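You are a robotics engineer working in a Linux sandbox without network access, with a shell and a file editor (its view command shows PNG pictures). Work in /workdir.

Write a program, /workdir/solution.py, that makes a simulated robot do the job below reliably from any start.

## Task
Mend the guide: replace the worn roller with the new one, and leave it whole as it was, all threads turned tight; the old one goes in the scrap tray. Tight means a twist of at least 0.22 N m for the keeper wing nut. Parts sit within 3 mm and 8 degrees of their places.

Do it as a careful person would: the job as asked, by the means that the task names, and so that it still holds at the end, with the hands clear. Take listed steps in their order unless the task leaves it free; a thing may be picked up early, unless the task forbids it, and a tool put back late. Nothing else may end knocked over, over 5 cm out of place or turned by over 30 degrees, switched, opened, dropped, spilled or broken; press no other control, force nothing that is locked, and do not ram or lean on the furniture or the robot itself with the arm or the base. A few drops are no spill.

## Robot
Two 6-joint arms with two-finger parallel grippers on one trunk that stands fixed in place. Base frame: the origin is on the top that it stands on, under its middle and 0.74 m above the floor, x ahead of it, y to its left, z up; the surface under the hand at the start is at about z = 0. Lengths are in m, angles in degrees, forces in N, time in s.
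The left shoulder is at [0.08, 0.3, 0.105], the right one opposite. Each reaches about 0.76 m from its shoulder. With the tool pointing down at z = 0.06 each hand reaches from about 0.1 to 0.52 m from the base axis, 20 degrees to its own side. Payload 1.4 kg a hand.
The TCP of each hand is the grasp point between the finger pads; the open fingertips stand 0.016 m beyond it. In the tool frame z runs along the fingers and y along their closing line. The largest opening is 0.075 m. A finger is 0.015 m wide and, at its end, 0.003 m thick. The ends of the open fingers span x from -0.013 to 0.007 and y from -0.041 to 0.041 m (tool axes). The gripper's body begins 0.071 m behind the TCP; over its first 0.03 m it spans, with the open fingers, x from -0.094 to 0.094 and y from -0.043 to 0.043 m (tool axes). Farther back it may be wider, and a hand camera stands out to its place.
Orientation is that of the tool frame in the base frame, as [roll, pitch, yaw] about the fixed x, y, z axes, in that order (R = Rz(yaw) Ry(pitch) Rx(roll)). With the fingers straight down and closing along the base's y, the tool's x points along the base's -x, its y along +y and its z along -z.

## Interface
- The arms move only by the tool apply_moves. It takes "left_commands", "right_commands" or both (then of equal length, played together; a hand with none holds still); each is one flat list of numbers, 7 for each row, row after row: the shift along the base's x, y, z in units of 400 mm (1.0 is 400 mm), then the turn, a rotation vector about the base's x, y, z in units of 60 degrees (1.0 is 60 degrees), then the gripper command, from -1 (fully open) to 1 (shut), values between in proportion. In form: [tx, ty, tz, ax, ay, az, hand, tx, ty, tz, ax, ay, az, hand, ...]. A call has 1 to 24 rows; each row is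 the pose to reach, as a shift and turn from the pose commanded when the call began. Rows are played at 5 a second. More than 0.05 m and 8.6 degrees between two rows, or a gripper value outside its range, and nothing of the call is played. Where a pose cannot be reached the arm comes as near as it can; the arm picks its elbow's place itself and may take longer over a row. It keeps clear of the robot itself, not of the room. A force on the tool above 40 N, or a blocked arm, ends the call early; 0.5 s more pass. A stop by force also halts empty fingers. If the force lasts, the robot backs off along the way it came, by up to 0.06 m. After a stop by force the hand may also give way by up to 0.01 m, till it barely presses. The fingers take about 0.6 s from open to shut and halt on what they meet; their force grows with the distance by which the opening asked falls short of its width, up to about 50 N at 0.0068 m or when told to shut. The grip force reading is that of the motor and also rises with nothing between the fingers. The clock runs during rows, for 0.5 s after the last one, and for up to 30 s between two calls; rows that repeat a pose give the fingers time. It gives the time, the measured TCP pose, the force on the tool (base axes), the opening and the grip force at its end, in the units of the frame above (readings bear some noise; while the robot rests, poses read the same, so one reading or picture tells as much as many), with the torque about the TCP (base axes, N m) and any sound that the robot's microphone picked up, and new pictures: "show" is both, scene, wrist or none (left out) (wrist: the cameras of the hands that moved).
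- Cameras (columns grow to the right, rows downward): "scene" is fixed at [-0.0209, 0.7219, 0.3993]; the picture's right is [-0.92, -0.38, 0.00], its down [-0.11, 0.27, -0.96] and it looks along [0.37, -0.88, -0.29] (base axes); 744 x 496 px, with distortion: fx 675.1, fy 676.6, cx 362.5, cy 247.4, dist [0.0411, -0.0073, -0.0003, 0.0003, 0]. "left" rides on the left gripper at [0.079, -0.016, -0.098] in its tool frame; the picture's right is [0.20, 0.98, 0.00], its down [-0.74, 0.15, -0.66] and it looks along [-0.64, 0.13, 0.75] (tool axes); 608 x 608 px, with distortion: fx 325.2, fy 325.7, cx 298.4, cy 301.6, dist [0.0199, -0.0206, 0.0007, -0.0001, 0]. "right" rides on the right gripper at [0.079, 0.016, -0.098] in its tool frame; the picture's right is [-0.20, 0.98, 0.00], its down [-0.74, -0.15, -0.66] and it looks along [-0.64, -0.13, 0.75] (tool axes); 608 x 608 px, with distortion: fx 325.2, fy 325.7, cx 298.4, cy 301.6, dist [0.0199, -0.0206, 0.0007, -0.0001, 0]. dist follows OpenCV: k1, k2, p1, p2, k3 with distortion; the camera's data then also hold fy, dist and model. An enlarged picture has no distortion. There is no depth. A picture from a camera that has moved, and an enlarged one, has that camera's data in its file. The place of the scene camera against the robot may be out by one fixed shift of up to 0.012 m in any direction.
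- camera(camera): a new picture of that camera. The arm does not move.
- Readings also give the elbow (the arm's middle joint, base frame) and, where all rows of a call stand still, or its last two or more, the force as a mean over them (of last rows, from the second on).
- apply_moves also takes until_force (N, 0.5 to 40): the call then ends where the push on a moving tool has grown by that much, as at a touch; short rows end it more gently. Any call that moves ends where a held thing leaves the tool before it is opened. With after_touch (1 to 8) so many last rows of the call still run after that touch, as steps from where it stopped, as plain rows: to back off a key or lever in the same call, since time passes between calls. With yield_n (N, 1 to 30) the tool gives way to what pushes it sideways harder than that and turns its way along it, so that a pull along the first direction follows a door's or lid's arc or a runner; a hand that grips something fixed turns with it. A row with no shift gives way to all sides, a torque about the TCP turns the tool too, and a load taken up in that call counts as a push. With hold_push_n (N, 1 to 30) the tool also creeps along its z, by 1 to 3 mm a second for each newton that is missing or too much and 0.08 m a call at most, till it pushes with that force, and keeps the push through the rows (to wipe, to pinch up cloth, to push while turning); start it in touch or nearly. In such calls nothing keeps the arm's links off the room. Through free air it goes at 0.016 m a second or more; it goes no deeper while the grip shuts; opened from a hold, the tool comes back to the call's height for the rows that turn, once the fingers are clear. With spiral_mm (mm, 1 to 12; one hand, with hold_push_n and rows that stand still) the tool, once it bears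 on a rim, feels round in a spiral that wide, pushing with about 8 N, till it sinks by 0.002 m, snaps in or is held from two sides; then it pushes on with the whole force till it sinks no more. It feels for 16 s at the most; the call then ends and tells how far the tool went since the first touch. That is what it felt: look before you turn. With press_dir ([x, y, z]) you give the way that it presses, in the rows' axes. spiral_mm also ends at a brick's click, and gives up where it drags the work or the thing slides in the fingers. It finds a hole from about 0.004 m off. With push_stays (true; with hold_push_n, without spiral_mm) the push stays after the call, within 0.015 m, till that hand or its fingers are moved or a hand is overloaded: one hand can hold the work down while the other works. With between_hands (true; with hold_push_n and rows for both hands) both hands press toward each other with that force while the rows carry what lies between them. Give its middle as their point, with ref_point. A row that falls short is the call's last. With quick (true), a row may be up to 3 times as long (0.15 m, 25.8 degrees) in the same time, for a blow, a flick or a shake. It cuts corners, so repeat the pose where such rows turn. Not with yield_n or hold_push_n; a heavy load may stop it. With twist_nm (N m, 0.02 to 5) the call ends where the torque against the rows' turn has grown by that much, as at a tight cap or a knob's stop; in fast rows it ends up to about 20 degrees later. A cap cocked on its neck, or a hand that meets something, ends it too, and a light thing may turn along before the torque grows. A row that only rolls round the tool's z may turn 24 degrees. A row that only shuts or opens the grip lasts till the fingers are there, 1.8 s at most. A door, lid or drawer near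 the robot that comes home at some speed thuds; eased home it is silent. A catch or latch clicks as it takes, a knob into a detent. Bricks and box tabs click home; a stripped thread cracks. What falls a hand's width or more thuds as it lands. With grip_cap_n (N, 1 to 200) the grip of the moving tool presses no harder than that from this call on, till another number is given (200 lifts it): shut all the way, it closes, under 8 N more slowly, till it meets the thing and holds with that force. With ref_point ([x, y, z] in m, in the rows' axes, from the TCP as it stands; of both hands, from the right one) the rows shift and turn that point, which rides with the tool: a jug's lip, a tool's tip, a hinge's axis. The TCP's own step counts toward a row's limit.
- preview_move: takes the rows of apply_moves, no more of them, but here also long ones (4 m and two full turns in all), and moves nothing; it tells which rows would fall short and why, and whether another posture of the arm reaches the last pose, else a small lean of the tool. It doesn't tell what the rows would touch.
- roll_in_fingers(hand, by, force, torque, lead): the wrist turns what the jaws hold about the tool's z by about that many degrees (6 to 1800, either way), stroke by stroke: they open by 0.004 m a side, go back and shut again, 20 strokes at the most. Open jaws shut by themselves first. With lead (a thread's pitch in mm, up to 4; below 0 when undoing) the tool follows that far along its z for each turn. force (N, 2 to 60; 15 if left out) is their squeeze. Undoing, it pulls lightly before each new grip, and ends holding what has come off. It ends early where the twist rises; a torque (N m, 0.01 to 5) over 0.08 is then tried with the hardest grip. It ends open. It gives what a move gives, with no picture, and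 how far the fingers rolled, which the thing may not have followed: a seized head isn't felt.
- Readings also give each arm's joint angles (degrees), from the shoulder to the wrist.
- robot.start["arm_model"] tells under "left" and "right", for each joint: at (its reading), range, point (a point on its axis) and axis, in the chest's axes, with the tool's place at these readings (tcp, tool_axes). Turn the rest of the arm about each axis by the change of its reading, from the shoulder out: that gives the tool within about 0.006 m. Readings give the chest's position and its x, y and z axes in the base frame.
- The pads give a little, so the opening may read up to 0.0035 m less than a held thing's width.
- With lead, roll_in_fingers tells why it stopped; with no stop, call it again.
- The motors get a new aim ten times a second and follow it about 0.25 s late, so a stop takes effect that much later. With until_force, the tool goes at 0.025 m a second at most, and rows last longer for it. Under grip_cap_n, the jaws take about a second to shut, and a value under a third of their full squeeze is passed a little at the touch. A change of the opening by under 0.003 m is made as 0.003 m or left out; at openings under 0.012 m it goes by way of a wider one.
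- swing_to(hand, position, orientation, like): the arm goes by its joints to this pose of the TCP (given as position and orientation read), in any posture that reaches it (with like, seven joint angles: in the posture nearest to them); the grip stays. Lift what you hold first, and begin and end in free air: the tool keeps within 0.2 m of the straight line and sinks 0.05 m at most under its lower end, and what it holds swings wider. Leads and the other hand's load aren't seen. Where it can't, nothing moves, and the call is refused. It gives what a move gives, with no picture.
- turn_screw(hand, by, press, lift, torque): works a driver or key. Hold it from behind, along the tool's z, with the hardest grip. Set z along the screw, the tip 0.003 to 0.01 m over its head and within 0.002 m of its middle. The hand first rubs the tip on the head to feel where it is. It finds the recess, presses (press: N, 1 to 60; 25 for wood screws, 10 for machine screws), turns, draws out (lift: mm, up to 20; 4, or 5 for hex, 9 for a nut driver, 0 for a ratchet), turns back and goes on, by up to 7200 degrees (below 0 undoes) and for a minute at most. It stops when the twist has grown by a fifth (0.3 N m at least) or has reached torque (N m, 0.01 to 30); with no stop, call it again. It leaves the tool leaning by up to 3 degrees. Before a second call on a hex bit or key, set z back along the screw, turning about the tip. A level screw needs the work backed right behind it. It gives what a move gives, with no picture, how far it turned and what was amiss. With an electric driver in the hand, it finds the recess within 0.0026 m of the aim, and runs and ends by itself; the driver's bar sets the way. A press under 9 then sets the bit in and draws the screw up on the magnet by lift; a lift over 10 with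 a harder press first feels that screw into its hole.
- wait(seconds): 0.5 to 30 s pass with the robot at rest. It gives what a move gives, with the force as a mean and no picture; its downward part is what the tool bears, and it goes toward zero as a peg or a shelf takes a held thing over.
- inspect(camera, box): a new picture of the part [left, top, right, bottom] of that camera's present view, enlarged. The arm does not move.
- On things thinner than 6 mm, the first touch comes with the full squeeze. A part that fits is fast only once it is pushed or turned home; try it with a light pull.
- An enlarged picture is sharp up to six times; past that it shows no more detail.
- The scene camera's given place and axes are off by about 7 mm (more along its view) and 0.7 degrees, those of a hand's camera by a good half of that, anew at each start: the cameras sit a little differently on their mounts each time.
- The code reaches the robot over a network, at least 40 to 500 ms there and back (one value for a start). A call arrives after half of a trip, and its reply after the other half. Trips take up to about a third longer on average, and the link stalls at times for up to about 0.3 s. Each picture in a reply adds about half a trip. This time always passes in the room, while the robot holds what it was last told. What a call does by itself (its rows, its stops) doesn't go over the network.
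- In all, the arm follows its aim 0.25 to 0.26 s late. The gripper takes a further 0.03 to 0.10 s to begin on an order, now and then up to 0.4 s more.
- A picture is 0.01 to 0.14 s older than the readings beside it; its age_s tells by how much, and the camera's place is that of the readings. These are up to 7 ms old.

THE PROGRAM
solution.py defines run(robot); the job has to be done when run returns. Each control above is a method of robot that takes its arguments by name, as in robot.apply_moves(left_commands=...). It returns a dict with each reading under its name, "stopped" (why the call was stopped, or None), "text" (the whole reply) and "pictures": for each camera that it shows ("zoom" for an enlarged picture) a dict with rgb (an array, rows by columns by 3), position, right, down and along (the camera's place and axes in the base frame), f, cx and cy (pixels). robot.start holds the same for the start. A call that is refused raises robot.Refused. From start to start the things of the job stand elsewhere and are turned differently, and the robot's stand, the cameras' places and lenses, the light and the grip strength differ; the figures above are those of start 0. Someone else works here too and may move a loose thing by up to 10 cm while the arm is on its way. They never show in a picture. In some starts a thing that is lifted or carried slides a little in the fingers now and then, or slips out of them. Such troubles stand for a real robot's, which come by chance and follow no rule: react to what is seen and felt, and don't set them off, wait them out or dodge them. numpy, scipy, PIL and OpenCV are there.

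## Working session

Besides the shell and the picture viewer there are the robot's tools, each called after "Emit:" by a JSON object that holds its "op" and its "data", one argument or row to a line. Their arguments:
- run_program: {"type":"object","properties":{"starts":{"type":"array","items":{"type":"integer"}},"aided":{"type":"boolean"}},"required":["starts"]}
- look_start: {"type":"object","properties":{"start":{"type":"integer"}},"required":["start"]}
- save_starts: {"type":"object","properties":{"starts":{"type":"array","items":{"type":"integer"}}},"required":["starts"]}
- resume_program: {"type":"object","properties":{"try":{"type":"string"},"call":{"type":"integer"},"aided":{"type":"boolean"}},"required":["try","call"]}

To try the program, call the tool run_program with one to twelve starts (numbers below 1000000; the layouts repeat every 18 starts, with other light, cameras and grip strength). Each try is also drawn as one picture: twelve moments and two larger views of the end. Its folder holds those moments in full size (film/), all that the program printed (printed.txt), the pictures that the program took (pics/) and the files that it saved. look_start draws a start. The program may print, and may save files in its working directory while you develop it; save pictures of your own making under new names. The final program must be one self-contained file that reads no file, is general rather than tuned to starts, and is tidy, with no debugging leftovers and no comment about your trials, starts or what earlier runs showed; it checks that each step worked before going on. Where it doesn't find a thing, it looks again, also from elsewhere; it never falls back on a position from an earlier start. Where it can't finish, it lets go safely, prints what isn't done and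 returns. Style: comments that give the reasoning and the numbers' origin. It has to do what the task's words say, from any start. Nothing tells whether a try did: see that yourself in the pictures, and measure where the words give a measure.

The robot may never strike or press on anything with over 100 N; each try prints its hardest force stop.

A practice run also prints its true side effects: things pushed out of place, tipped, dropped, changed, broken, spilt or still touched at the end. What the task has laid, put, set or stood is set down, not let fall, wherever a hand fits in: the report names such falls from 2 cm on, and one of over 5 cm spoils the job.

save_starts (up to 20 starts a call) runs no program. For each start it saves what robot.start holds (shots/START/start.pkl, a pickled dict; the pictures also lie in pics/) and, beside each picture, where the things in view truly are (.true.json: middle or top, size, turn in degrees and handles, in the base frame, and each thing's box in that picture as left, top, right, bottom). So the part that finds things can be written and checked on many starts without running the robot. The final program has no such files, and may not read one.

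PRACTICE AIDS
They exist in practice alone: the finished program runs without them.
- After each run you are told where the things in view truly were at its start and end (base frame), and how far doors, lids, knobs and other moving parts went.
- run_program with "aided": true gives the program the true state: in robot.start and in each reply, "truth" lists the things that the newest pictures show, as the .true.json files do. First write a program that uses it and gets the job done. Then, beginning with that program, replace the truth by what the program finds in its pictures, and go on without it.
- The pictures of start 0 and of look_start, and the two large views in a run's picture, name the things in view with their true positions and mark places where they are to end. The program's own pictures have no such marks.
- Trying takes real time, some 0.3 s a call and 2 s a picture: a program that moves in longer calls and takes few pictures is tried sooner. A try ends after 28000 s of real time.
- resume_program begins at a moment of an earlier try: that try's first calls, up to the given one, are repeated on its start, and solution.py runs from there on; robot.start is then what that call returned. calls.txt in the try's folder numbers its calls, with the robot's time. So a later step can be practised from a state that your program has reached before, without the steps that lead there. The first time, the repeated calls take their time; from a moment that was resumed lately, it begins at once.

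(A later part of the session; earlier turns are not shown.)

View /workdir/start0/pics/000_scene.png

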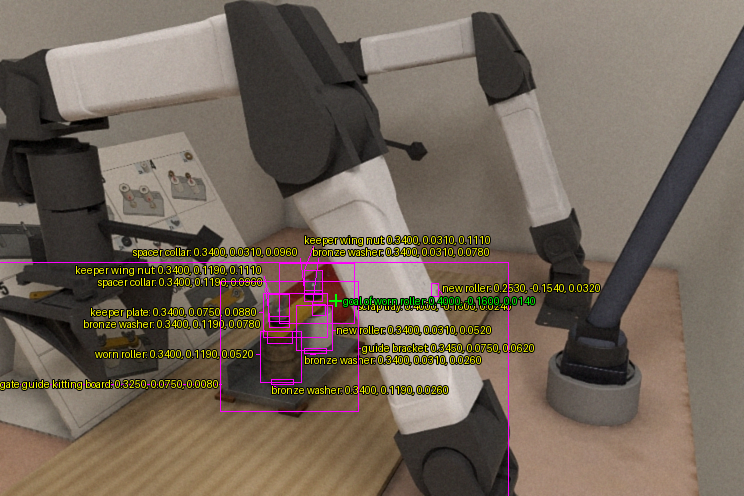

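```bash
cd /workdir; cat dev/hooks.py; sed -n 1,400p runs/012_start0/log.txt | cut -c1-200 | awk 'NR>=20 && NR<=135'
```

```text
# ---- dev only
import pickle, time
LOG = open('log.txt', 'w'); TIMES = open('times.txt', 'w')
np.set_printoptions(precision=1, suppress=True, linewidth=200)
def log(*a):
    print(*a, file=LOG, flush=True)
def dump(name, obj):
    pickle.dump(obj, open(name + '.pkl', 'wb'))
def tw(v):
    return '[%s | %s]' % (' '.join('%.1f' % x for x in v[:3] / MM), ' '.join('%.1f' % x for x in v[3:] / DEG))
def ps(T):
    return '(%s yaw %.1f tilt %.1f)' % (' '.join('%.1f' % x for x in T[:3, 3] / MM), heading(T) / DEG, tilt(T) / DEG)
class Spy:
    def __init__(s, robot):
        s.r = robot; s.Refused = robot.Refused; s.start = robot.start; s.last = robot.start; s.n = 0; s.truth = robot.start.get('truth')
        s.moved = robot.start
    def __getattr__(s, k):
        f = getattr(s.r, k)
        def g(**kw):
            t0 = time.time(); r = f(**kw); s.n += 1; s.last = r
            print(s.n, k, '%.1f %.2f' % (t0 % 10000, time.time() - t0), r.get('clock'), file=TIMES, flush=True)
            if r.get('truth'): s.truth = r['truth']
            if 'clock' in r: s.moved = r
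            extra = [l for l in r['text'].split('\n') if l.strip() and not l.startswith(('left_', 'right_', 'clock', 'chest')) and 'joints allow' not in l and k not in ('camera', 'inspect')]
            if extra or r['stopped']: log('   ! call', s.n, r['stopped'], extra)
            return r
        return g
    def things(s, name):
        t = s.truth['things'] if isinstance(s.truth, dict) else s.truth
        return [x for x in t if x['name'] == name]
    def feel(s, h='left'):
        r = s.moved
        return '#%d t %.0f F %s M %s gap %.1f gf %.0f' % (s.n, r['clock'], r[h + '_force'], r[h + '_moment'], r[h + '_finger_gap'] * 1e3, r[h + '_finger_force'])
def overlay(name, view, bodies, others=()):
    im = np.ascontiguousarray(view.rgb[:, :, ::-1])
    for body, col in zip(bodies, [(0, 255, 0), (255, 0, 255), (255, 255, 0), (0, 0, 255)]):
        P, T = visible_edges(body, others); P = P[view.inside(P)]
        for u in view.pixels(P): cv2.circle(im, tuple(int(round(x * 16)) for x in u), 8, col, -1, cv2.LINE_AA, 4)
    cv2.imwrite(name + '.jpg', im)
play_steps rows 1 yaw -40.2 lag [-0.4 0.1 0.1 | -0.1 0.1 -0.1] #11 t 32 F [-0.6, -0.2, 0.2] M [0.03, 0.01, 0.01] gap 74.9 gf 0 
=== 1 unscrew #11 t32 real 47
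APPROACH #11 t32 wing nut 0
  settle tip [-0.2 44.9 130.5] miss [-0.6 1.1 -0.1 | 0.0 -0.1 0.0] #12 t 36 F [-0.4, -0.4, -0.7] M [0.03, -0.02, -0.02] gap 62.0 gf 0 sag [ 0.2 -0.   0.  -0.1  0.1  0.2]
  fit guide #14 0.61 n148 moved [-0.3 -1.2 -0.1 | 0.0 0.1 -0.2]
  fit nut #14 0.72 n203 moved [-0.2 0.2 0.2 | 0.3 0.0 0.5] (-0.2 44.2 100.2 yaw -89.5 tilt 0.3) true mid [0.0 44.0 111.0] yaw -90 tilt 0 err [-0.2 0.1 0.2]
  slide tip [-0.2 44.1 106.6] miss [-0.2 0.1 2.0 | -0.2 -0.3 0.1] #15 t 40 F [0.1, 0.6, -0.4] M [0.02, 0.02, 0.01] gap 62.0 gf 0
settle tip [0.6 43.4 103.2] miss [0.6 -0.6 -1.5 | 0.1 0.2 0.1] #16 t 44 F [0.6, -0.3, -0.1] M [0.02, -0.03, 0.03] gap 62.0 gf 0 sag [ 0.2  0.1 -0.1 -0.1  0.1  0.2]
fit guide #18 0.61 n428 moved [-0.1 0.2 -0.2 | 0.3 -0.1 -0.1]
fit nut #18 0.79 n197 moved [-0.1 0.6 0.3 | 0.1 -0.0 -0.5] (-0.1 44.6 100.5 yaw -90.0 tilt 0.1) true mid [0.0 44.0 111.0] yaw -90 tilt 0 err [-0.1 0.6 0.5]
turn rows 8 yaw 52.9 lag [-0.6 -0.1 -1.0 | 0.2 -0.4 -4.8] #19 t 48 F [0.1, 0.3, -3.1] M [0.05, 0.13, -0.1] gap 17.2 gf 9 
settle tip [-0.5 44.7 106.0] miss [-0.5 0.7 0.5 | 0.1 0.3 0.0] #20 t 53 F [-1.0, 1.6, -0.9] M [0.02, 0.0, 0.03] gap 61.7 gf 0 sag [ 0.2 -0.1 -0.  -0.1  0.1  0.1]
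fit guide #22 0.64 n193 moved [0.3 -0.2 -0.4 | 0.2 0.1 -0.2]
fit nut #22 0.75 n185 moved [0.3 0.4 -0.3 | 0.1 -0.1 -18.8] (0.3 44.4 100.7 yaw 34.2 tilt 0.1) true mid [0.0 44.0 111.0] yaw 34 tilt 0 err [0.2 0.4 0.7]
settle tip [0.5 43.6 105.2] miss [0.5 -0.4 0.0 | 0.1 -0.2 -0.3] #23 t 59 F [0.7, -0.3, -0.4] M [0.02, 0.0, 0.01] gap 61.7 gf 0 sag [ 0.2 -0.1  0.1 -0.2  0.1  0.2]
turn rows 2 yaw 54.5 lag [-0.3 0.9 -0.2 | 0.2 -0.6 -3.3] #24 t 61 F [-0.4, 1.3, -0.1] M [0.05, 0.05, -0.06] gap 18.2 gf 14 
settle tip [1.2 43.5 105.8] miss [1.2 -0.5 0.5 | -0.1 0.1 0.1] #25 t 66 F [0.3, -0.1, -0.5] M [0.02, 0.05, 0.04] gap 61.7 gf 0 sag [ 0.2 -0.1  0.1 -0.2  0.1  0.2]
fit guide #27 0.67 n213 moved [-0.2 -0.3 0.3 | 0.1 -0.0 -0.1]
fit nut #27 0.73 n197 moved [0.2 0.4 0.1 | 0.0 -0.0 1.8] (0.2 44.4 100.9 yaw 56.3 tilt 0.0) true mid [0.0 44.0 111.0] yaw 56 tilt 0 err [0.2 0.4 0.9]
settle tip [-0.7 44.5 106.3] miss [-0.7 0.5 0.9 | 0.0 0.2 0.0] #28 t 71 F [-0.3, -0.1, -0.4] M [-0.02, -0.01, 0.04] gap 61.7 gf 0 sag [ 0.2 -0.3  0.2 -0.2  0.1  0.2]
turn rows 9 yaw 52.5 lag [-1.5 -1.0 1.1 | 0.0 -0.7 -5.3] #29 t 74 F [-2.7, 0.7, 0.7] M [0.05, 0.05, -0.05] gap 18.2 gf 13 
settle tip [-0.4 43.8 105.4] miss [-0.4 -0.2 -0.6 | 0.1 0.1 -0.1] #30 t 80 F [-0.7, -0.8, -0.1] M [0.0, -0.04, 0.02] gap 62.0 gf 0 sag [ 0.2 -0.2  0.3 -0.4  0.1  0.2]
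fit guide #32 0.73 n194 moved [0.2 0.4 0.0 | -0.0 -0.1 0.0]
fit nut #32 0.72 n196 moved [0.3 0.4 -0.1 | -0.0 -0.0 1.1] (0.3 44.4 101.4 yaw 53.6 tilt 0.0) true mid [0.0 44.0 112.0] yaw -126 tilt 0 err [0.3 0.4 0.4]
turn rows 9 yaw 52.5 lag [-1.4 -0.8 -0.3 | -0.0 -0.6 -5.3] #33 t 84 F [-1.8, 1.2, -0.3] M [0.05, 0.06, -0.06] gap 18.2 gf 13 
settle tip [-0.7 44.6 107.6] miss [-0.7 0.6 1.1 | 0.0 -0.0 0.0] #34 t 90 F [0.2, 0.6, -0.2] M [0.01, -0.01, -0.01] gap 61.7 gf 0 sag [ 0.2 -0.3  0.3 -0.4  0.1  0.2]
fit guide #36 0.73 n192 moved [0.2 -0.1 -0.1 | -0.0 -0.1 0.0]
fit nut #36 0.73 n196 moved [0.2 0.3 -0.0 | -0.0 0.0 0.5] (0.2 44.3 101.9 yaw 53.0 tilt 0.0) true mid [0.0 44.0 113.0] yaw 53 tilt 0 err [0.2 0.4 -0.1]
turn rows 9 yaw 54.4 lag [-1.9 -0.9 1.2 | -0.3 -0.7 -3.4] #37 t 94 F [-1.4, 0.1, 0.0] M [0.08, 0.1, -0.07] gap 17.8 gf 14 
settle tip [0.4 43.6 106.7] miss [0.4 -0.4 -0.3 | -0.0 0.0 0.1] #38 t 100 F [-0.3, -0.6, 0.1] M [0.0, -0.02, -0.02] gap 61.7 gf 0 sag [ 0.2 -0.2  0.3 -0.4  0.1  0.2]
fit guide #40 0.74 n198 moved [-0.1 -0.2 0.0 | 0.0 0.0 -0.0]
fit nut #40 0.71 n196 moved [0.2 0.4 0.1 | 0.0 0.0 -1.2] (0.2 44.4 102.6 yaw 53.2 tilt 0.0) true mid [0.0 44.0 113.0] yaw -127 tilt 0 err [0.2 0.4 0.6]
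turn rows 9 yaw 52.3 lag [-1.7 -0.8 -0.2 | -0.1 -0.7 -5.4] #41 t 104 F [-0.8, 1.2, 0.2] M [0.02, 0.04, -0.06] gap 17.8 gf 14 
settle tip [-0.4 43.9 107.9] miss [-0.4 -0.1 0.2 | -0.0 0.0 -0.0] #42 t 110 F [-1.0, -0.5, -0.4] M [0.02, 0.03, 0.01] gap 61.7 gf 0 sag [ 0.2 -0.2  0.3 -0.4  0.1  0.2]
fit guide #44 0.76 n189 moved [0.1 0.3 0.2 | 0.0 0.0 -0.0]
fit nut #44 0.72 n196 moved [0.3 0.4 0.0 | 0.0 0.0 0.1] (0.3 44.4 103.3 yaw 52.5 tilt 0.0) true mid [0.0 44.0 114.0] yaw 52 tilt 0 err [0.3 0.4 0.3]
turn rows 9 yaw 52.4 lag [-1.6 -1.0 0.1 | 0.0 -0.6 -5.4] #45 t 114 F [-0.6, 0.8, 0.0] M [0.06, 0.07, -0.1] gap 17.8 gf 14 
settle tip [-0.1 43.6 108.8] miss [-0.1 -0.4 0.4 | -0.0 0.0 0.0] #46 t 119 F [-0.4, 0.7, -0.3] M [0.0, -0.02, 0.01] gap 62.4 gf 0 sag [ 0.2 -0.2  0.3 -0.4  0.1  0.2]
fit guide #48 0.76 n193 moved [-0.4 -0.1 -0.1 | 0.0 0.0 -0.0]
fit nut #48 0.73 n195 moved [0.2 0.3 -0.0 | -0.0 -0.0 -0.8] (0.2 44.3 103.8 yaw 51.5 tilt 0.0) true mid [0.0 44.0 115.0] yaw -128 tilt 0 err [0.2 0.3 -0.2]
turn rows 9 yaw 52.5 lag [-1.4 -0.8 0.5 | -0.2 -0.6 -5.3] #49 t 123 F [-0.2, 1.4, 0.6] M [0.01, 0.07, -0.06] gap 17.8 gf 14 
settle tip [0.8 43.4 109.0] miss [0.8 -0.6 0.1 | -0.1 -0.1 -0.1] #50 t 129 F [-0.4, 0.0, -0.4] M [0.0, 0.01, 0.01] gap 61.7 gf 0 sag [ 0.2 -0.2  0.3 -0.5  0.1  0.2]
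fit guide #52 0.75 n187 moved [0.0 -0.1 -0.2 | 0.1 0.0 -0.0]
fit nut #52 0.74 n192 moved [0.2 0.3 -0.1 | 0.0 -0.0 -3.2] (0.2 44.3 104.4 yaw 49.2 tilt 0.0) true mid [0.0 44.0 115.0] yaw 49 tilt 0 err [0.2 0.3 0.4]
turn rows 9 yaw 52.5 lag [-0.3 0.6 0.3 | 0.3 -0.9 -5.3] #53 t 133 F [-0.6, 0.9, -0.3] M [0.08, 0.1, -0.08] gap 17.2 gf 8 
settle tip [0.4 44.0 109.2] miss [0.4 -0.0 -0.3 | 0.1 0.0 0.1] #54 t 139 F [-1.0, 0.3, -0.2] M [-0.02, -0.04, 0.01] gap 62.4 gf 0 sag [ 0.2 -0.2  0.4 -0.4  0.2  0.2]
fit guide #56 0.71 n194 moved [0.1 0.2 0.0 | 0.0 0.0 0.0]
fit nut #56 0.73 n185 moved [0.2 0.4 0.0 | 0.0 -0.0 -18.1] (0.2 44.4 105.0 yaw 34.4 tilt 0.0) true mid [0.0 44.0 116.0] yaw -146 tilt 0 err [0.2 0.4 0.0]
settle tip [-0.6 43.3 109.5] miss [-0.6 -0.7 -0.0 | -0.1 -0.5 -0.2] #57 t 145 F [-1.5, 1.3, -1.7] M [-0.01, -0.04, -0.04] gap 62.4 gf 0 sag [ 0.2 -0.3  0.4 -0.4  0.1  0.2]
turn rows 2 yaw 54.6 lag [-1.1 -0.1 -0.1 | 0.0 -0.6 -3.2] #58 t 147 F [-1.4, 1.2, -0.1] M [0.02, 0.03, -0.04] gap 18.2 gf 15 
settle tip [-0.0 44.6 109.9] miss [-0.0 0.6 0.3 | 0.0 0.1 0.1] #59 t 152 F [-1.3, -0.7, -0.7] M [0.01, 0.02, -0.01] gap 62.0 gf 0 sag [ 0.1 -0.2  0.3 -0.3  0.1  0.2]
fit guide #61 0.73 n192 moved [0.2 -0.0 0.1 | -0.0 0.1 0.0]
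fit nut #61 0.71 n198 moved [0.2 0.3 0.0 | -0.1 -0.1 1.8] (0.2 44.3 105.1 yaw 56.4 tilt 0.1) true mid [0.0 44.0 116.0] yaw -124 tilt 0 err [0.2 0.3 0.1]
turn rows 9 yaw 52.5 lag [-2.1 -1.0 0.3 | -0.1 -0.4 -5.3] #62 t 156 F [-1.4, 1.8, -0.5] M [0.01, 0.05, -0.07] gap 18.2 gf 13 
settle tip [0.7 44.1 110.2] miss [0.7 0.1 -0.0 | -0.0 0.1 0.1] #63 t 162 F [0.1, -0.6, 0.2] M [0.01, -0.01, 0.04] gap 61.4 gf 0 sag [ 0.1 -0.2  0.3 -0.4  0.1  0.2]
fit guide #65 0.75 n193 moved [-0.2 -0.2 0.1 | -0.0 0.0 -0.0]
fit nut #65 0.71 n197 moved [0.2 0.3 -0.0 | -0.0 -0.0 3.6] (0.2 44.3 105.7 yaw 56.1 tilt 0.0) true mid [0.0 44.0 116.0] yaw 56 tilt 0 err [0.1 0.3 0.7]
turn rows 9 yaw 52.5 lag [-2.0 -1.1 0.5 | -0.2 -0.6 -5.3] #66 t 166 F [-1.1, 0.3, -0.1] M [0.04, 0.06, -0.05] gap 18.2 gf 15 
settle tip [0.4 44.5 111.0] miss [0.4 0.5 0.3 | -0.0 0.2 0.1] #67 t 172 F [-0.9, 0.4, -0.3] M [0.0, 0.02, 0.01] gap 62.0 gf 0 sag [ 0.2 -0.2  0.3 -0.4  0.1  0.2]
fit guide #69 0.75 n193 moved [0.1 0.1 0.0 | -0.0 0.0 0.0]
fit nut #69 0.71 n197 moved [0.2 0.2 -0.0 | -0.1 -0.0 3.8] (0.2 44.2 106.3 yaw 56.2 tilt 0.1) true mid [0.0 44.0 117.0] yaw -124 tilt 0 err [0.2 0.3 0.3]
turn rows 9 yaw 54.5 lag [-2.0 -1.0 0.2 | -0.3 -0.6 -3.3] #70 t 176 F [-2.7, 1.8, 0.9] M [0.05, 0.07, -0.04] gap 18.2 gf 14 
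settle tip [-0.7 44.4 111.1] miss [-0.7 0.4 -0.3 | 0.2 0.1 0.0] #71 t 182 F [-0.4, 0.0, -0.7] M [0.04, -0.03, -0.03] gap 62.0 gf 0 sag [ 0.2 -0.3  0.4 -0.5  0.1  0.2]
fit guide #73 0.74 n194 moved [0.2 -0.2 -0.0 | 0.0 0.1 0.0]
fit nut #73 0.72 n198 moved [0.2 0.2 0.0 | -0.0 -0.0 2.2] (0.2 44.2 106.9 yaw 56.6 tilt 0.1) true mid [0.0 44.0 118.0] yaw 57 tilt 0 err [0.1 0.2 -0.1]
turn rows 9 yaw 52.4 lag [-1.4 -0.4 -0.0 | 0.1 -0.7 -5.4] #74 t 186 F [-0.3, 0.9, 0.1] M [0.04, 0.07, -0.05] gap 18.2 gf 13 
settle tip [-0.5 43.7 110.5] miss [-0.5 -0.3 -1.5 | 0.1 0.1 -0.1] #75 t 191 F [-0.2, -0.4, 0.1] M [-0.02, 0.02, 0.03] gap 61.7 gf 0 sag [ 0.2 -0.3  0.4 -0.5  0.1  0.2]
fit guide #77 0.78 n194 moved [-0.2 0.2 0.1 | 0.0 0.0 -0.0]
fit nut #77 0.71 n197 moved [0.1 0.2 -0.0 | -0.0 -0.1 3.7] (0.1 44.2 107.5 yaw 56.1 tilt 0.1) true mid [0.0 44.0 118.0] yaw -124 tilt 0 err [0.1 0.2 0.5]
turn rows 9 yaw 52.8 lag [-1.6 -0.6 -1.3 | -0.1 -0.1 -5.0] #78 t 196 F [-0.4, 0.3, 0.4] M [-0.02, -0.01, 0.0] gap 17.8 gf 14 
settle tip [-0.2 45.1 112.6] miss [-0.2 1.1 0.1 | 0.1 0.1 0.1] #79 t 201 F [-0.6, 0.4, -0.3] M [0.0, 0.0, -0.01] gap 62.0 gf 0 sag [ 0.2 -0.3  0.3 -0.4  0.1  0.2]
fit guide #81 0.77 n190 moved [0.2 -0.3 0.0 | -0.0 -0.0 -0.0]
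fit nut #81 0.72 n187 moved [-0.3 0.2 -0.4 | -0.0 -0.1 5.7] (-0.3 44.2 107.6 yaw 58.5 tilt 0.1) true mid [0.0 44.0 118.0] yaw 58 tilt 0 err [-0.3 0.2 0.6]
turn rows 5 yaw -39.0 lag [-2.3 0.4 1.0 | 0.6 0.8 -4.7] #82 t 205 F [1.4, -0.9, 0.4] M [-0.02, 0.08, -0.03] gap 18.2 gf 13 
COMES_OFF #82 t205 wing nut
  comes_off tip [-2.1 44.5 116.7] miss [-2.1 0.5 -1.4 | 0.1 0.1 -0.2] #83 t 207 F [-1.1, -0.1, -2.4] M [-0.01, 0.01, 0.04] gap 18.2 gf 13
-> True
unscrew rows 1 yaw -34.5 lag [-0.4 -0.5 0.1 | 0.0 -0.0 -0.0] #84 t 208 F [0.5, -0.7, 0.0] M [0.03, 0.02, 0.03] gap 17.5 gf 49 
LIFT #84 t208 left wing nut
  slide tip [-2.9 43.9 127.3] miss [-0.4 -0.1 -1.0 | -0.2 -0.3 -0.1] #85 t 210 F [-0.2, -0.1, -0.2] M [-0.01, 0.03, -0.02] gap 17.5 gf 50
TAKE #85 t210 left wing nut
SET_DOWN #85 t210 left (-15.0 195.0 10.0 yaw -7.1 tilt 0.0)
  settle tip [-16.8 195.0 32.5] miss [0.3 -0.1 1.2 | -0.0 -0.4 0.0] #87 t 217 F [-0.8, -0.2, 0.8] M [-0.03, 0.0, 0.0] gap 17.5 gf 50 sag [ 0.2 -0.3  0.3 -0.4  0.1  0.2]
  fit nut #88 0.73 n170 moved [-0.2 0.2 0.4 | -0.0 0.1 8.6] (-15.2 195.2 27.6 yaw 1.4 tilt 0.2) true mid [-15.0 195.0 39.0] yaw -179 tilt 1 err [-0.2 0.2 -0.4]
  slide tip [-16.5 195.2 14.5] miss [0.3 0.0 4.6 | 0.2 -0.6 0.2] #89 t 220 F [-1.4, 0.4, 3.9] M [0.05, 0.04, 0.04] gap 17.5 gf 50
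  LET_GO #89 t220 left 0.0295
    let_go rows 1 yaw -11.0 lag [0.1 0.1 0.3 | -0.0 -0.1 -0.0] #90 t 221 F [0.0, 0.7, 1.1] M [0.0, 0.0, -0.04] gap 17.5 gf 50 
    slide tip [-16.8 195.7 42.5] miss [-0.4 0.4 -1.8 | 0.1 -0.1 0.0] #91 t 224 F [0.1, -0.8, -0.6] M [0.0, 0.0, 0.02] gap 32.3 gf 0
  fit nut #92 0.71 n183 moved [0.4 1.5 0.0 | 0.7 0.3 0.5] (-14.3 196.5 10.0 yaw -6.6 tilt 0.8) true mid [-14.0 196.0 21.0] yaw 173 tilt 0 err [-0.2 0.4 0.0]
play_steps rows 1 yaw -11.0 lag [-0.4 0.4 -1.7 | 0.1 -0.1 0.0] #93 t 226 F [0.0, -0.8, -1.1] M [0.01, 0.05, 0.02] gap 32.3 gf 0 
=== 2 collar off #93 t226 real 484
TAKE #93 t226 left collar
  settle tip [0.5 43.8 125.5] miss [0.5 -0.2 0.5 | 0.0 -0.3 0.2] #95 t 232 F [0.5, -0.7, 0.6] M [-0.01, -0.01, 0.03] gap 36.6 gf 0 sag [ 0.2 -0.2  0.3 -0.4  0.1  0.2]
  fit guide #97 0.59 n173 moved [-0.3 -0.4 -0.1 | 0.0 0.0 0.0]
  fit collar #97 0.73 n115 moved [0.1 -0.0 0.0 | 0.0 0.1 0.0] (0.1 44.0 92.0 yaw 0.0 tilt 0.1) true mid [0.0 44.0 96.0] yaw -90 tilt 0 err [0.1 -0.0 0.0]
  slide tip [-0.2 43.0 96.3] miss [-0.3 -1.0 1.2 | -0.3 -0.5 -0.1] #98 t 236 F [-0.8, 0.2, 0.1] M [0.03, 0.04, 0.0] gap 36.6 gf 0
  take rows 0 yaw -0.0 lag [-0.2 -0.1 1.1 | -0.1 -0.5 -0.0] #99 t 237 F [-0.4, 0.4, -0.6] M [-0.04, -0.01, 0.02] gap 21.8 gf 50 
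  LIFT #99 t237 left collar
    slide tip [0.2 43.5 124.7] miss [0.2 -0.4 -2.5 | -0.0 0.0 -0.1] #100 t 241 F [0.1, 0.0, -1.5] M [0.01, -0.01, -0.04] gap 21.8 gf 50
SET_DOWN #100 t241 left (-15.0 270.0 10.0 yaw 9.3 tilt 0.0)
  settle tip [-15.2 269.7 30.0] miss [-0.1 -0.3 -0.1 | 0.0 -0.5 -0.3] #102 t 248 F [-0.3, -0.1, -0.9] M [0.0, -0.04, 0.02] gap 21.8 gf 50 sag [ 0.2 -0.1  0.2 -0.4  0.   0.1]
  fit collar #103 0.64 n129 moved [-0.5 0.2 0.1 | -0.0 -0.1 -0.0] (-15.9 269.5 25.5 yaw 8.9 tilt 0.6) true mid [-18.0 269.0 30.0] yaw -81 tilt 1 err [2.1 0.5 -0.5]
  slide tip [-13.2 270.2 13.9] miss [1.3 0.4 4.9 | 0.3 -0.7 0.1] #104 t 251 F [-1.5, 0.3, 2.6] M [-0.02, 0.04, 0.01] gap 21.8 gf 50
  LET_GO #104 t251 left 0.017
    let_go rows 1 yaw 9.3 lag [0.1 0.1 0.2 | -0.0 -0.0 0.0] #105 t 252 F [0.9, 0.3, 1.5] M [0.02, 0.0, -0.01] gap 21.8 gf 50 
    slide tip [-13.4 270.7 29.4] miss [-0.2 0.4 -1.7 | 0.1 0.0 0.1] #106 t 254 F [-0.1, -1.1, -1.4] M [0.0, -0.01, 0.02] gap 35.6 gf 0
  fit collar #107 0.64 n131 moved [0.1 0.7 -0.4 | 0.5 0.3 0.2] (-13.6 271.1 9.6 yaw 9.5 tilt 0.6) true mid [-15.0 270.0 14.0] yaw -80 tilt 0 err [1.4 1.0 -0.4]
play_steps rows 1 yaw 9.5 lag [-0.1 0.4 -1.6 | 0.1 0.0 0.1] #108 t 256 F [0.9, -0.1, -0.7] M [0.0, -0.02, -0.01] gap 35.6 gf 0 
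=== 3 collar on #108 t256 real 532
TAKE #108 t256 left collar
  settle tip [-12.7 271.0 30.8] miss [0.9 -0.1 1.1 | -0.0 -0.2 -0.1] #109 t 260 F [-1.4, -0.8, -0.6] M [0.01, -0.01, 0.02] gap 35.6 gf 0 sag [ 0.2 -0.   0.1 -0.3  0.1  0.2]
  fit collar #110 0.64 n131 moved [-0.2 0.3 -0.2 | 0.2 0.1 -0.6] (-13.8 271.4 9.4 yaw 8.9 tilt 0.8) true mid [-15.0 270.0 14.0] yaw -80 tilt 0 err [1.2 1.4 -0.6]
  slide tip [-13.3 271.2 13.6] miss [0.4 -0.2 1.2 | 0.1 -0.4 -0.1] #111 t 262 F [-0.2, 0.5, 0.2] M [-0.01, 0.01, -0.01] gap 35.6 gf 0
  take rows 0 yaw 9.4 lag [0.3 -0.1 1.2 | 0.1 -0.4 -0.1] #112 t 264 F [0.0, 0.8, 0.3] M [0.01, 0.04, 0.01] gap 21.8 gf 50 
  LIFT #112 t264 left collar
THREAD_ON #112 t264 left (0.0 44.0 92.0 yaw 0.0 tilt 0.0)
```

```bash
cd /workdir; sed -n 136,260p runs/012_start0/log.txt | cut -c1-190 | grep -v "fit guide" | head -60; echo ......; grep -v "fit guide" runs/012_start0/log.txt | tail -22 | cut -c1-200; echo; grep -v "fit guide" runs/012_start1/log.txt | cut -c1-190 | sed -n 58,76p
```

```text
  settle tip [0.2 44.3 125.9] miss [-0.2 0.3 -0.3 | -0.3 -0.2 -0.2] #114 t 271 F [-0.9, 0.3, -1.7] M [0.0, 0.0, -0.01] gap 21.8 gf 50 sag [ 0.2  0.   0.2 -0.3  0.1  0.2]
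  fit collar #116 0.65 n129 moved [-0.4 0.3 0.3 | 0.3 0.1 -0.0] (-0.3 44.9 121.7 yaw -0.2 tilt 0.1) true mid [0.0 45.0 126.0] yaw -90 tilt 0 err [-0.3 -0.1 -0.3]
  settle tip [1.9 43.9 120.9] miss [1.2 0.2 -0.0 | 0.2 -0.2 0.1] #117 t 275 F [1.1, -0.1, 1.3] M [0.02, 0.0, -0.01] gap 21.8 gf 50 sag [ 0.2  0.1 -0.  -0.1  0.2  0.3]
  PASS_LEDGE #117 t275 left (-3.7 43.8 132.1 yaw -180.0 tilt 157.5) (-3.7 43.8 127.1 yaw -180.0 tilt 157.5)
    slide tip [0.7 43.0 111.1] miss [-0.1 -0.8 -0.7 | -0.0 -0.0 -0.0] #118 t 278 F [0.6, -0.6, 0.2] M [0.01, 0.02, 0.0] gap 21.8 gf 50
  -> True
  slide tip [0.8 43.8 95.9] miss [-0.0 0.1 3.1 | -0.0 -0.1 -0.0] #119 t 280 F [-0.5, 0.3, 1.4] M [0.04, -0.01, 0.0] gap 21.8 gf 51
LET_GO #119 t280 left 0.028
  let_go rows 1 yaw -0.1 lag [0.1 0.1 0.1 | 0.1 0.0 0.0] #120 t 281 F [-0.8, 0.7, -0.3] M [-0.03, -0.01, -0.01] gap 21.8 gf 49 
  slide tip [0.9 43.3 122.5] miss [0.1 -0.7 -1.5 | -0.1 -0.0 -0.0] #121 t 284 F [-0.3, 0.0, -1.4] M [0.02, -0.01, -0.02] gap 35.6 gf 0
fit collar #123 0.74 n117 moved [0.4 0.3 -0.1 | 0.1 0.1 -0.0] (0.4 44.3 91.9 yaw -0.0 tilt 0.1) true mid [0.0 44.0 96.0] yaw -90 tilt 0 err [0.4 0.3 -0.1]
play_steps rows 1 yaw -0.1 lag [0.2 -0.7 -1.4 | -0.1 -0.0 -0.0] #124 t 286 F [-0.8, 0.7, -1.3] M [-0.01, -0.03, -0.01] gap 35.6 gf 0 
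=== 4 fasten #124 t286 real 590
TAKE #124 t286 left wing nut
  settle tip [-13.9 196.5 44.9] miss [0.4 0.1 0.8 | 0.1 0.3 0.1] #126 t 293 F [1.3, -0.9, 1.0] M [-0.01, 0.03, -0.01] gap 31.7 gf 0 sag [ 0.2  0.1  0.  -0.1  0.1  0.3]
  fit nut #127 0.75 n199 moved [0.8 -0.4 -0.5 | -0.2 -0.0 0.0] (-13.5 196.2 9.5 yaw -6.6 tilt 0.6) true mid [-14.0 196.0 21.0] yaw 173 tilt 0 err [0.5 0.1 -0.5]
  slide tip [-14.2 195.7 15.1] miss [-0.7 -0.4 1.1 | -0.1 -0.3 0.1] #128 t 296 F [-0.6, -0.9, 0.0] M [-0.01, 0.02, -0.01] gap 31.7 gf 0
  take rows 0 yaw -6.6 lag [-0.8 -0.4 1.1 | 0.0 -0.3 0.0] #129 t 297 F [-0.3, -0.7, 0.1] M [-0.01, 0.04, 0.02] gap 17.5 gf 50 
  LIFT #129 t297 left wing nut
THREAD_ON #129 t297 left (0.0 44.0 108.0 yaw -33.7 tilt 0.0)
  settle tip [-2.5 45.2 126.3] miss [-2.0 0.8 -1.3 | 0.3 0.4 -0.0] #131 t 304 F [-0.6, 0.2, 0.3] M [-0.01, -0.01, 0.01] gap 17.5 gf 50 sag [ 0.2  0.   0.2 -0.2  0.1  0.2]
  fit nut #133 0.73 n169 moved [-0.3 0.4 0.4 | 0.1 -0.1 0.1] (-2.2 45.8 121.0 yaw -33.7 tilt 0.5) true mid [-2.0 45.0 132.0] yaw 146 tilt 0 err [-0.1 0.7 -0.0]
  settle tip [0.3 43.2 122.1] miss [0.6 -0.8 -0.1 | -0.1 -0.1 -0.1] #134 t 308 F [-0.3, -1.2, 0.3] M [0.01, -0.01, 0.0] gap 17.5 gf 50 sag [ 0.1 -0.   0.1 -0.4  0.1  0.2]
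  PASS_LEDGE #134 t308 left (-3.9 46.4 133.5 yaw 146.2 tilt 157.8) (-3.9 46.4 128.5 yaw 146.2 tilt 157.8)
    slide tip [-0.4 43.7 117.1] miss [-0.1 -0.3 3.9 | -0.5 -0.5 0.1] #135 t 311 F [-1.0, 0.5, 0.1] M [0.0, -0.01, 0.01] gap 17.5 gf 50
    pass_ledge tip [-1.2 43.3 113.3] miss [-1.0 -0.7 0.1 | -0.2 0.2 -0.3] #136 t 316 F [-0.4, 0.0, 0.3] M [0.14, -0.03, 0.05] gap 17.5 gf 50
  -> True
  slide tip [-1.3 43.0 113.1] miss [-1.0 -1.0 2.9 | -0.4 -0.3 -0.3] #137 t 318 F [-1.9, 1.5, -1.0] M [-0.02, -0.03, 0.02] gap 17.5 gf 50
LET_GO #137 t318 left 0.022
  let_go rows 1 yaw -34.2 lag [-0.2 -0.2 0.2 | -0.1 0.0 -0.0] #138 t 319 F [0.8, 0.4, -0.2] M [-0.03, -0.02, -0.03] gap 17.5 gf 50 
  slide tip [-0.4 41.9 133.6] miss [1.2 -0.8 -1.7 | -0.1 -0.2 0.2] #139 t 321 F [0.7, 0.4, -0.4] M [-0.02, 0.01, 0.01] gap 32.3 gf 0
APPROACH #139 t321 wing nut 0
  settle tip [1.6 43.2 139.2] miss [1.2 -0.5 0.7 | -0.1 -0.1 -0.0] #140 t 326 F [0.1, -0.9, 0.5] M [-0.01, 0.0, -0.01] gap 62.4 gf 0 sag [ 0.1 -0.   0.1 -0.4  0.1  0.2]
  fit nut #142 0.73 n198 moved [-0.2 0.2 -0.3 | 0.1 0.0 -0.3] (-0.2 44.2 107.7 yaw -34.0 tilt 0.1) true mid [0.0 44.0 118.0] yaw 146 tilt 0 err [-0.2 0.2 0.7]
  slide tip [0.1 43.6 112.8] miss [0.1 -0.4 0.6 | -0.3 -0.5 -0.1] #143 t 330 F [-0.3, 0.0, -0.3] M [0.02, 0.0, 0.05] gap 62.4 gf 0
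settle tip [-0.3 42.9 111.5] miss [-0.3 -1.1 -0.7 | -0.0 -0.0 0.0] #144 t 333 F [1.6, 0.0, 0.6] M [0.04, 0.0, -0.04] gap 62.4 gf 0 sag [ 0.2 -0.1  0.2 -0.4  0.1  0.2]
fit nut #146 0.74 n197 moved [-0.5 -0.1 0.1 | 0.2 -0.2 0.1] (-0.5 43.9 107.8 yaw -33.9 tilt 0.3) true mid [0.0 44.0 118.0] yaw 146 tilt 0 err [-0.5 -0.1 0.8]
turn rows 5 yaw -120.9 lag [-1.9 -0.6 -0.6 | -0.8 0.3 4.9] #147 t 337 F [-2.7, 0.5, -0.3] M [-0.02, -0.03, 0.07] gap 17.8 gf 14 
settle tip [0.6 43.5 112.1] miss [0.6 -0.5 0.1 | 0.1 -0.2 -0.2] #148 t 343 F [1.0, -0.7, 0.0] M [-0.02, 0.01, 0.01] gap 62.0 gf 0 sag [ 0.1 -0.1  0.1 -0.3  0.1  0.1]
fit nut #150 0.74 n196 moved [-0.1 0.0 -0.8 | 0.3 0.4 -2.5] (-0.1 44.0 106.7 yaw -123.4 tilt 0.5) true mid [0.0 44.0 118.0] yaw 56 tilt 0 err [-0.0 -0.0 -0.3]
turn rows 9 yaw -120.5 lag [-1.7 0.1 -0.4 | -0.7 0.3 5.3] #151 t 347 F [-1.3, -0.5, -0.3] M [0.03, 0.03, 0.05] gap 18.2 gf 12 
settle tip [0.9 44.1 109.5] miss [0.9 0.1 -1.0 | 0.1 -0.1 -0.0] #152 t 353 F [-0.2, 0.2, -0.1] M [0.01, -0.01, 0.01] gap 61.7 gf 0 sag [ 0.1 -0.1  0.2 -0.3  0.   0.2]
fit nut #154 0.74 n196 moved [-0.1 -0.0 0.0 | 0.2 0.4 -2.5] (-0.1 44.0 106.1 yaw -123.0 tilt 0.5) true mid [0.0 44.0 118.0] yaw -123 tilt 0 err [-0.1 -0.0 -0.9]
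turn rows 9 yaw -122.5 lag [-1.4 0.5 -1.5 | -0.7 0.4 3.2] #155 t 357 F [-1.7, 0.5, -0.9] M [0.01, 0.05, 0.05] gap 18.2 gf 14 
settle tip [1.0 44.0 110.9] miss [1.0 0.0 1.0 | -0.1 -0.2 0.1] #156 t 363 F [-1.3, -0.3, -0.4] M [-0.06, 0.0, 0.01] gap 62.4 gf 0 sag [ 0.1 -0.2  0.2 -0.2 -0.   0.2]
fit nut #158 0.75 n196 moved [-0.1 -0.0 0.0 | 0.2 0.5 -0.6] (-0.1 44.0 105.5 yaw -123.1 tilt 0.5) true mid [0.0 44.0 117.0] yaw 57 tilt 0 err [-0.0 -0.0 -0.5]
turn rows 9 yaw -122.3 lag [-1.2 0.6 0.4 | -0.6 0.3 3.4] #159 t 367 F [-2.9, 0.6, -0.6] M [0.03, 0.03, 0.04] gap 17.8 gf 15 
settle tip [-0.2 44.0 108.8] miss [-0.2 0.0 -0.5 | 0.2 0.0 -0.1] #160 t 373 F [0.6, -0.1, -0.4] M [0.02, 0.02, 0.01] gap 62.4 gf 0 sag [ 0.1 -0.2  0.2 -0.2 -0.   0.2]
fit nut #162 0.74 n196 moved [-0.1 -0.2 0.2 | 0.2 0.5 -0.2] (-0.1 43.8 105.0 yaw -122.5 tilt 0.5) true mid [0.0 44.0 116.0] yaw -123 tilt 0 err [-0.1 -0.2 0.0]
turn rows 9 yaw -120.3 lag [-1.6 0.8 -1.6 | -0.6 0.4 5.4] #163 t 377 F [-1.2, 0.8, 0.9] M [0.0, 0.04, 0.06] gap 17.8 gf 15 
settle tip [0.5 43.2 109.1] miss [0.5 -0.8 0.2 | -0.0 -0.1 -0.0] #164 t 382 F [-0.6, 1.1, -0.9] M [-0.01, 0.01, 0.06] gap 62.4 gf 0 sag [ 0.1 -0.2  0.2 -0.2 -0.1  0.2]
fit nut #166 0.74 n196 moved [-0.2 -0.1 -0.1 | 0.1 0.5 -1.4] (-0.2 43.9 104.3 yaw -121.7 tilt 0.5) true mid [0.0 44.0 116.0] yaw 58 tilt 0 err [-0.1 -0.1 -0.7]
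turn rows 9 yaw -120.5 lag [-1.0 1.2 -0.4 | -0.5 0.2 5.2] #167 t 387 F [-2.4, 0.2, -0.8] M [0.02, 0.04, 0.02] gap 17.8 gf 15 
settle tip [0.1 44.0 107.6] miss [0.1 0.0 -0.6 | 0.1 -0.1 -0.0] #168 t 392 F [-0.7, 0.3, -1.3] M [0.01, 0.03, 0.01] gap 61.7 gf 0 sag [ 0.  -0.2  0.3 -0.2 -0.1  0.1]
fit nut #170 0.73 n197 moved [-0.2 -0.2 0.0 | 0.1 0.5 -0.2] (-0.2 43.8 103.7 yaw -120.7 tilt 0.5) true mid [0.0 44.0 115.0] yaw -121 tilt 0 err [-0.1 -0.2 -0.3]
turn rows 9 yaw -120.4 lag [-1.2 0.6 -1.4 | -0.5 0.4 5.4] #171 t 397 F [-2.5, 0.0, -1.2] M [-0.03, 0.01, 0.07] gap 17.8 gf 13 
settle tip [-1.1 45.2 106.8] miss [-1.1 1.2 -0.8 | 0.3 0.2 -0.0] #172 t 402 F [-1.0, 0.9, -0.8] M [0.02, 0.0, 0.01] gap 61.7 gf 0 sag [ 0.  -0.2  0.2 -0.2 -0.1  0.1]
fit nut #174 0.74 n187 moved [-0.2 -0.3 0.0 | 0.1 0.5 2.0] (-0.2 43.7 103.2 yaw -118.4 tilt 0.5) true mid [0.0 44.0 114.0] yaw 61 tilt 0 err [-0.1 -0.4 0.2]
turn rows 9 yaw -123.3 lag [-0.9 1.6 -1.3 | -0.3 0.2 2.4] #175 t 406 F [-2.8, 1.1, -0.1] M [0.03, 0.02, 0.05] gap 17.2 gf 9 
settle tip [0.4 43.7 107.3] miss [0.4 -0.3 0.2 | -0.0 -0.1 -0.2] #176 t 412 F [0.1, -0.4, -0.5] M [0.03, 0.0, 0.01] gap 61.7 gf 0 sag [ 0.  -0.2  0.1 -0.2 -0.2  0.1]
......
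turn rows 2 yaw -122.4 lag [-1.4 0.4 -0.3 | -0.5 0.3 3.3] #180 t 420 F [-1.6, 0.4, 0.2] M [0.03, 0.05, 0.05] gap 17.8 gf 14 
settle tip [0.7 43.4 107.2] miss [0.7 -0.6 0.2 | -0.1 -0.2 -0.0] #181 t 426 F [0.1, -1.1, -0.1] M [-0.02, 0.02, 0.03] gap 62.4 gf 0 sag [ 0.1 -0.2  0.2 -0.2 -0.1  0.2]
fit nut #183 0.74 n196 moved [-0.2 -0.3 0.0 | 0.1 0.5 -1.8] (-0.2 43.7 102.5 yaw -124.2 tilt 0.5) true mid [0.0 44.0 114.0] yaw -124 tilt 0 err [-0.2 -0.3 -0.5]
turn rows 9 yaw -120.3 lag [-1.4 0.7 -0.5 | -0.7 0.3 5.4] #184 t 430 F [-1.6, 1.4, 0.0] M [0.03, 0.03, 0.06] gap 18.2 gf 14 
settle tip [0.1 43.6 106.4] miss [0.1 -0.4 0.0 | -0.1 -0.1 -0.1] #185 t 436 F [0.4, -0.2, -0.3] M [0.02, 0.01, 0.02] gap 62.0 gf 0 sag [ 0.1 -0.2  0.2 -0.2 -0.1  0.2]
fit nut #187 0.73 n196 moved [-0.2 -0.1 -0.0 | 0.0 0.5 -3.7] (-0.2 43.9 101.9 yaw -124.0 tilt 0.5) true mid [0.0 44.0 113.0] yaw 56 tilt 0 err [-0.1 -0.1 -0.1]
turn rows 9 yaw -120.3 lag [-0.8 1.5 -0.8 | -0.6 0.0 5.5] #188 t 440 F [-1.9, 0.2, 0.0] M [0.03, 0.04, 0.08] gap 18.2 gf 13 
settle tip [0.6 44.4 105.3] miss [0.6 0.4 -0.5 | -0.0 -0.1 0.2] #189 t 445 F [-0.4, 0.5, 0.2] M [0.0, -0.02, 0.01] gap 61.7 gf 0 sag [ 0.1 -0.2  0.1 -0.2 -0.1  0.2]
fit nut #191 0.73 n196 moved [-0.2 -0.2 0.0 | 0.1 0.5 -2.6] (-0.2 43.8 101.3 yaw -122.9 tilt 0.5) true mid [0.0 44.0 113.0] yaw -123 tilt 0 err [-0.1 -0.2 -0.7]
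turn rows 9 yaw -120.4 lag [-1.8 0.2 -1.3 | -0.5 0.6 5.4] #192 t 450 F [-2.5, 0.2, 0.5] M [0.03, 0.0, 0.03] gap 18.2 gf 14 
settle tip [-0.6 44.4 105.4] miss [-0.6 0.4 0.2 | 0.2 0.1 -0.1] #193 t 455 F [0.0, 0.1, -0.9] M [0.0, -0.01, 0.02] gap 62.4 gf 0 sag [ 0.1 -0.2  0.1 -0.1 -0.1  0.2]
fit nut #195 0.73 n196 moved [0.1 -0.1 -0.1 | 0.1 0.5 -2.7] (0.1 43.9 100.6 yaw -123.0 tilt 0.5) true mid [0.0 44.0 112.0] yaw 57 tilt 0 err [0.2 -0.2 -0.4]
turn rows 46 yaw -123.7 lag [-1.1 1.1 -0.5 | -0.7 0.6 2.1] #197 t 467 F [-0.7, 1.5, -0.3] M [0.05, 0.24, 0.03] gap 17.5 gf 50 {'twist_nm': 0.3}
settle tip [-0.4 43.9 103.7] miss [-0.4 -0.1 -0.8 | 0.0 0.0 -0.0] #198 t 473 F [-0.2, -0.8, -1.3] M [0.03, -0.01, 0.03] gap 61.7 gf 0 sag [ 0.1 -0.2  0.1 -0.2 -0.1  0.2]
fit nut #200 0.75 n195 moved [-0.3 -0.2 0.1 | 0.1 0.4 -1.6] (-0.3 43.8 100.1 yaw -125.2 tilt 0.5) true mid [0.0 44.0 111.0] yaw -125 tilt 0 err [-0.3 -0.2 0.1]
   ! call 202 stopped in row 12 (left hand): the torque grew by the amount asked; the commanded pose is now the measured one ['stopped in row 12 (left hand): the torque grew by the amount asked; the c
turn rows 46 yaw -74.4 lag [0.0 0.0 0.0 | 0.0 0.0 0.0] #202 t 484 F [-0.1, 0.1, -0.1] M [0.11, 0.03, -0.1] gap 16.5 gf 50 {'twist_nm': 0.3}
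slide tip [-0.7 41.6 128.7] miss [0.1 -0.3 -1.6 | -0.0 0.1 1.0] #203 t 486 F [0.3, 0.0, -0.2] M [-0.02, 0.0, 0.02] gap 40.3 gf 0
=== 5 draw the hands back #203 t486 real 1079
WITHDRAW #203 t486
  settle tip [7.0 213.8 166.7] miss [0.1 -1.5 -0.5 | -0.1 0.1 0.9] #205 t 493 F [0.2, 0.0, 0.7] M [0.0, 0.0, 0.0] gap 40.3 gf 0 sag [ 0.1 -0.2  0.1 -0.1 -0.1  0.2]
=== end #205 t493 real 1084

settle tip [0.3 -45.9 113.2] miss [0.1 -1.7 4.4 | -0.3 -0.3 -0.1] #66 t 210 F [-0.4, 0.7, 0.3] M [-0.01, -0.02, -0.03] gap 62.3 gf 0 sag [ 0.4 -0.3 -0.1 -0.1  0.1  0.4]
fit nut #68 0.78 n198 moved [0.1 0.2 0.1 | -0.0 -0.1 10.3] (0.1 -43.8 104.4 yaw 53.3 tilt 0.1) true mid [0.0 -44.0 115.0] yaw 53 tilt 0 err [0.1 0.2 0.4]
settle tip [-1.0 -44.0 102.8] miss [-1.3 0.3 -6.1 | 0.6 0.6 -0.1] #69 t 216 F [2.0, -2.6, 1.1] M [0.04, 0.02, -0.02] gap 62.3 gf 0 sag [ 0.3 -0.4  0.9 -0.7  0.   0.3]
settle tip [-0.7 -43.5 112.4] miss [-1.0 0.7 3.4 | -0.6 -0.6 0.3] #70 t 220 F [-1.0, 1.2, -1.4] M [0.06, -0.02, 0.02] gap 62.3 gf 0 sag [ 0.2 -0.8  0.5 -0.6  0.1  0.4]
settle tip [0.9 -45.3 107.9] miss [0.7 -1.1 -1.1 | 0.0 0.1 -0.1] #71 t 224 F [-1.1, 2.1, -0.6] M [-0.02, -0.02, 0.0] gap 62.3 gf 0 sag [ 0.2  0.3 -0.8  0.3  0.1  0.2]
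turn rows 9 yaw 45.4 lag [0.4 1.6 0.8 | 0.9 -0.9 -3.0] #72 t 227 F [-1.3, 2.7, 0.3] M [0.1, 0.05, -0.09] gap 18.2 gf 21 
settle tip [0.3 -45.2 111.6] miss [0.1 -0.9 2.1 | -0.1 -0.1 0.3] #73 t 233 F [2.0, -1.4, 0.6] M [0.0, 0.0, 0.01] gap 61.9 gf 0 sag [ 0.2  0.1 -0.6  0.3  0.1  0.2]
fit nut #75 0.78 n192 moved [0.2 0.2 -0.1 | -0.1 -0.0 -0.6] (0.2 -43.8 104.9 yaw 44.7 tilt 0.1) true mid [0.0 -44.0 116.0] yaw -135 tilt 0 err [0.2 0.2 -0.1]
settle tip [-0.1 -43.1 105.2] miss [-0.4 1.2 -4.2 | 0.4 0.4 -0.3] #76 t 239 F [1.0, -1.3, 1.2] M [-0.02, 0.01, 0.02] gap 61.9 gf 0 sag [ 0.1  0.  -0.2  0.   0.  -0.1]
settle tip [-0.0 -44.1 110.7] miss [-0.3 0.1 1.3 | -0.0 -0.0 0.0] #77 t 243 F [-0.9, 1.4, -1.0] M [0.01, 0.02, 0.01] gap 61.9 gf 0 sag [ 0.2 -0.1 -0.7  0.2  0.   0.3]
turn rows 9 yaw 43.0 lag [-1.8 0.5 1.4 | 0.6 -0.7 -5.4] #78 t 246 F [-2.0, 2.6, -0.3] M [0.09, 0.04, -0.1] gap 18.2 gf 20 
settle tip [2.0 -43.1 117.8] miss [1.7 1.1 7.8 | -0.7 -0.6 0.2] #79 t 252 F [-1.0, 0.7, -0.5] M [0.01, 0.0, 0.02] gap 61.9 gf 0 sag [ 0.2 -0.1 -0.6  0.1  0.   0.2]
settle tip [-0.5 -44.8 102.1] miss [-0.7 -0.5 -7.9 | 0.6 0.7 0.1] #80 t 256 F [-0.4, 0.8, -1.4] M [-0.01, 0.03, 0.01] gap 61.9 gf 0 sag [ 0.4  0.4 -0.1 -0.2  0.1  0.3]
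settle tip [0.7 -44.8 114.4] miss [0.4 -0.6 4.4 | -0.4 -0.3 -0.3] #81 t 259 F [1.1, -1.2, 0.5] M [0.0, 0.0, 0.05] gap 61.9 gf 0 sag [ 0.3 -0.2 -0.5  0.1  0.1  0.2]
settle tip [1.2 -44.0 108.4] miss [0.9 0.2 -1.6 | 0.2 0.1 0.3] #82 t 263 F [0.7, -1.2, 1.0] M [0.01, -0.01, 0.0] gap 61.9 gf 0 sag [ 0.4 -0.1  0.  -0.2  0.2  0.5]
fit nut #84 0.77 n188 moved [0.1 0.2 0.0 | -0.1 -0.1 -0.4] (0.1 -43.8 105.5 yaw 42.6 tilt 0.1) true mid [0.0 -44.0 116.0] yaw 42 tilt 0 err [0.1 0.2 0.5]
turn rows 9 yaw 43.0 lag [-2.0 -0.5 -1.3 | 1.0 -1.1 -5.4] #85 t 269 F [-1.5, 1.1, -0.7] M [0.19, 0.2, -0.01] gap 18.6 gf 21 
settle tip [-0.2 -45.0 108.5] miss [-0.4 -0.8 -2.2 | 0.3 0.2 0.2] #86 t 274 F [-1.2, 1.1, -2.5] M [0.02, -0.02, 0.01] gap 62.3 gf 0 sag [ 0.4 -0.2  0.2 -0.3  0.1  0.3]
fit nut #88 0.78 n192 moved [0.1 0.2 -0.0 | -0.1 -0.1 0.5] (0.1 -43.8 106.1 yaw 43.5 tilt 0.1) true mid [0.0 -44.0 117.0] yaw -137 tilt 0 err [0.1 0.2 0.1]
```

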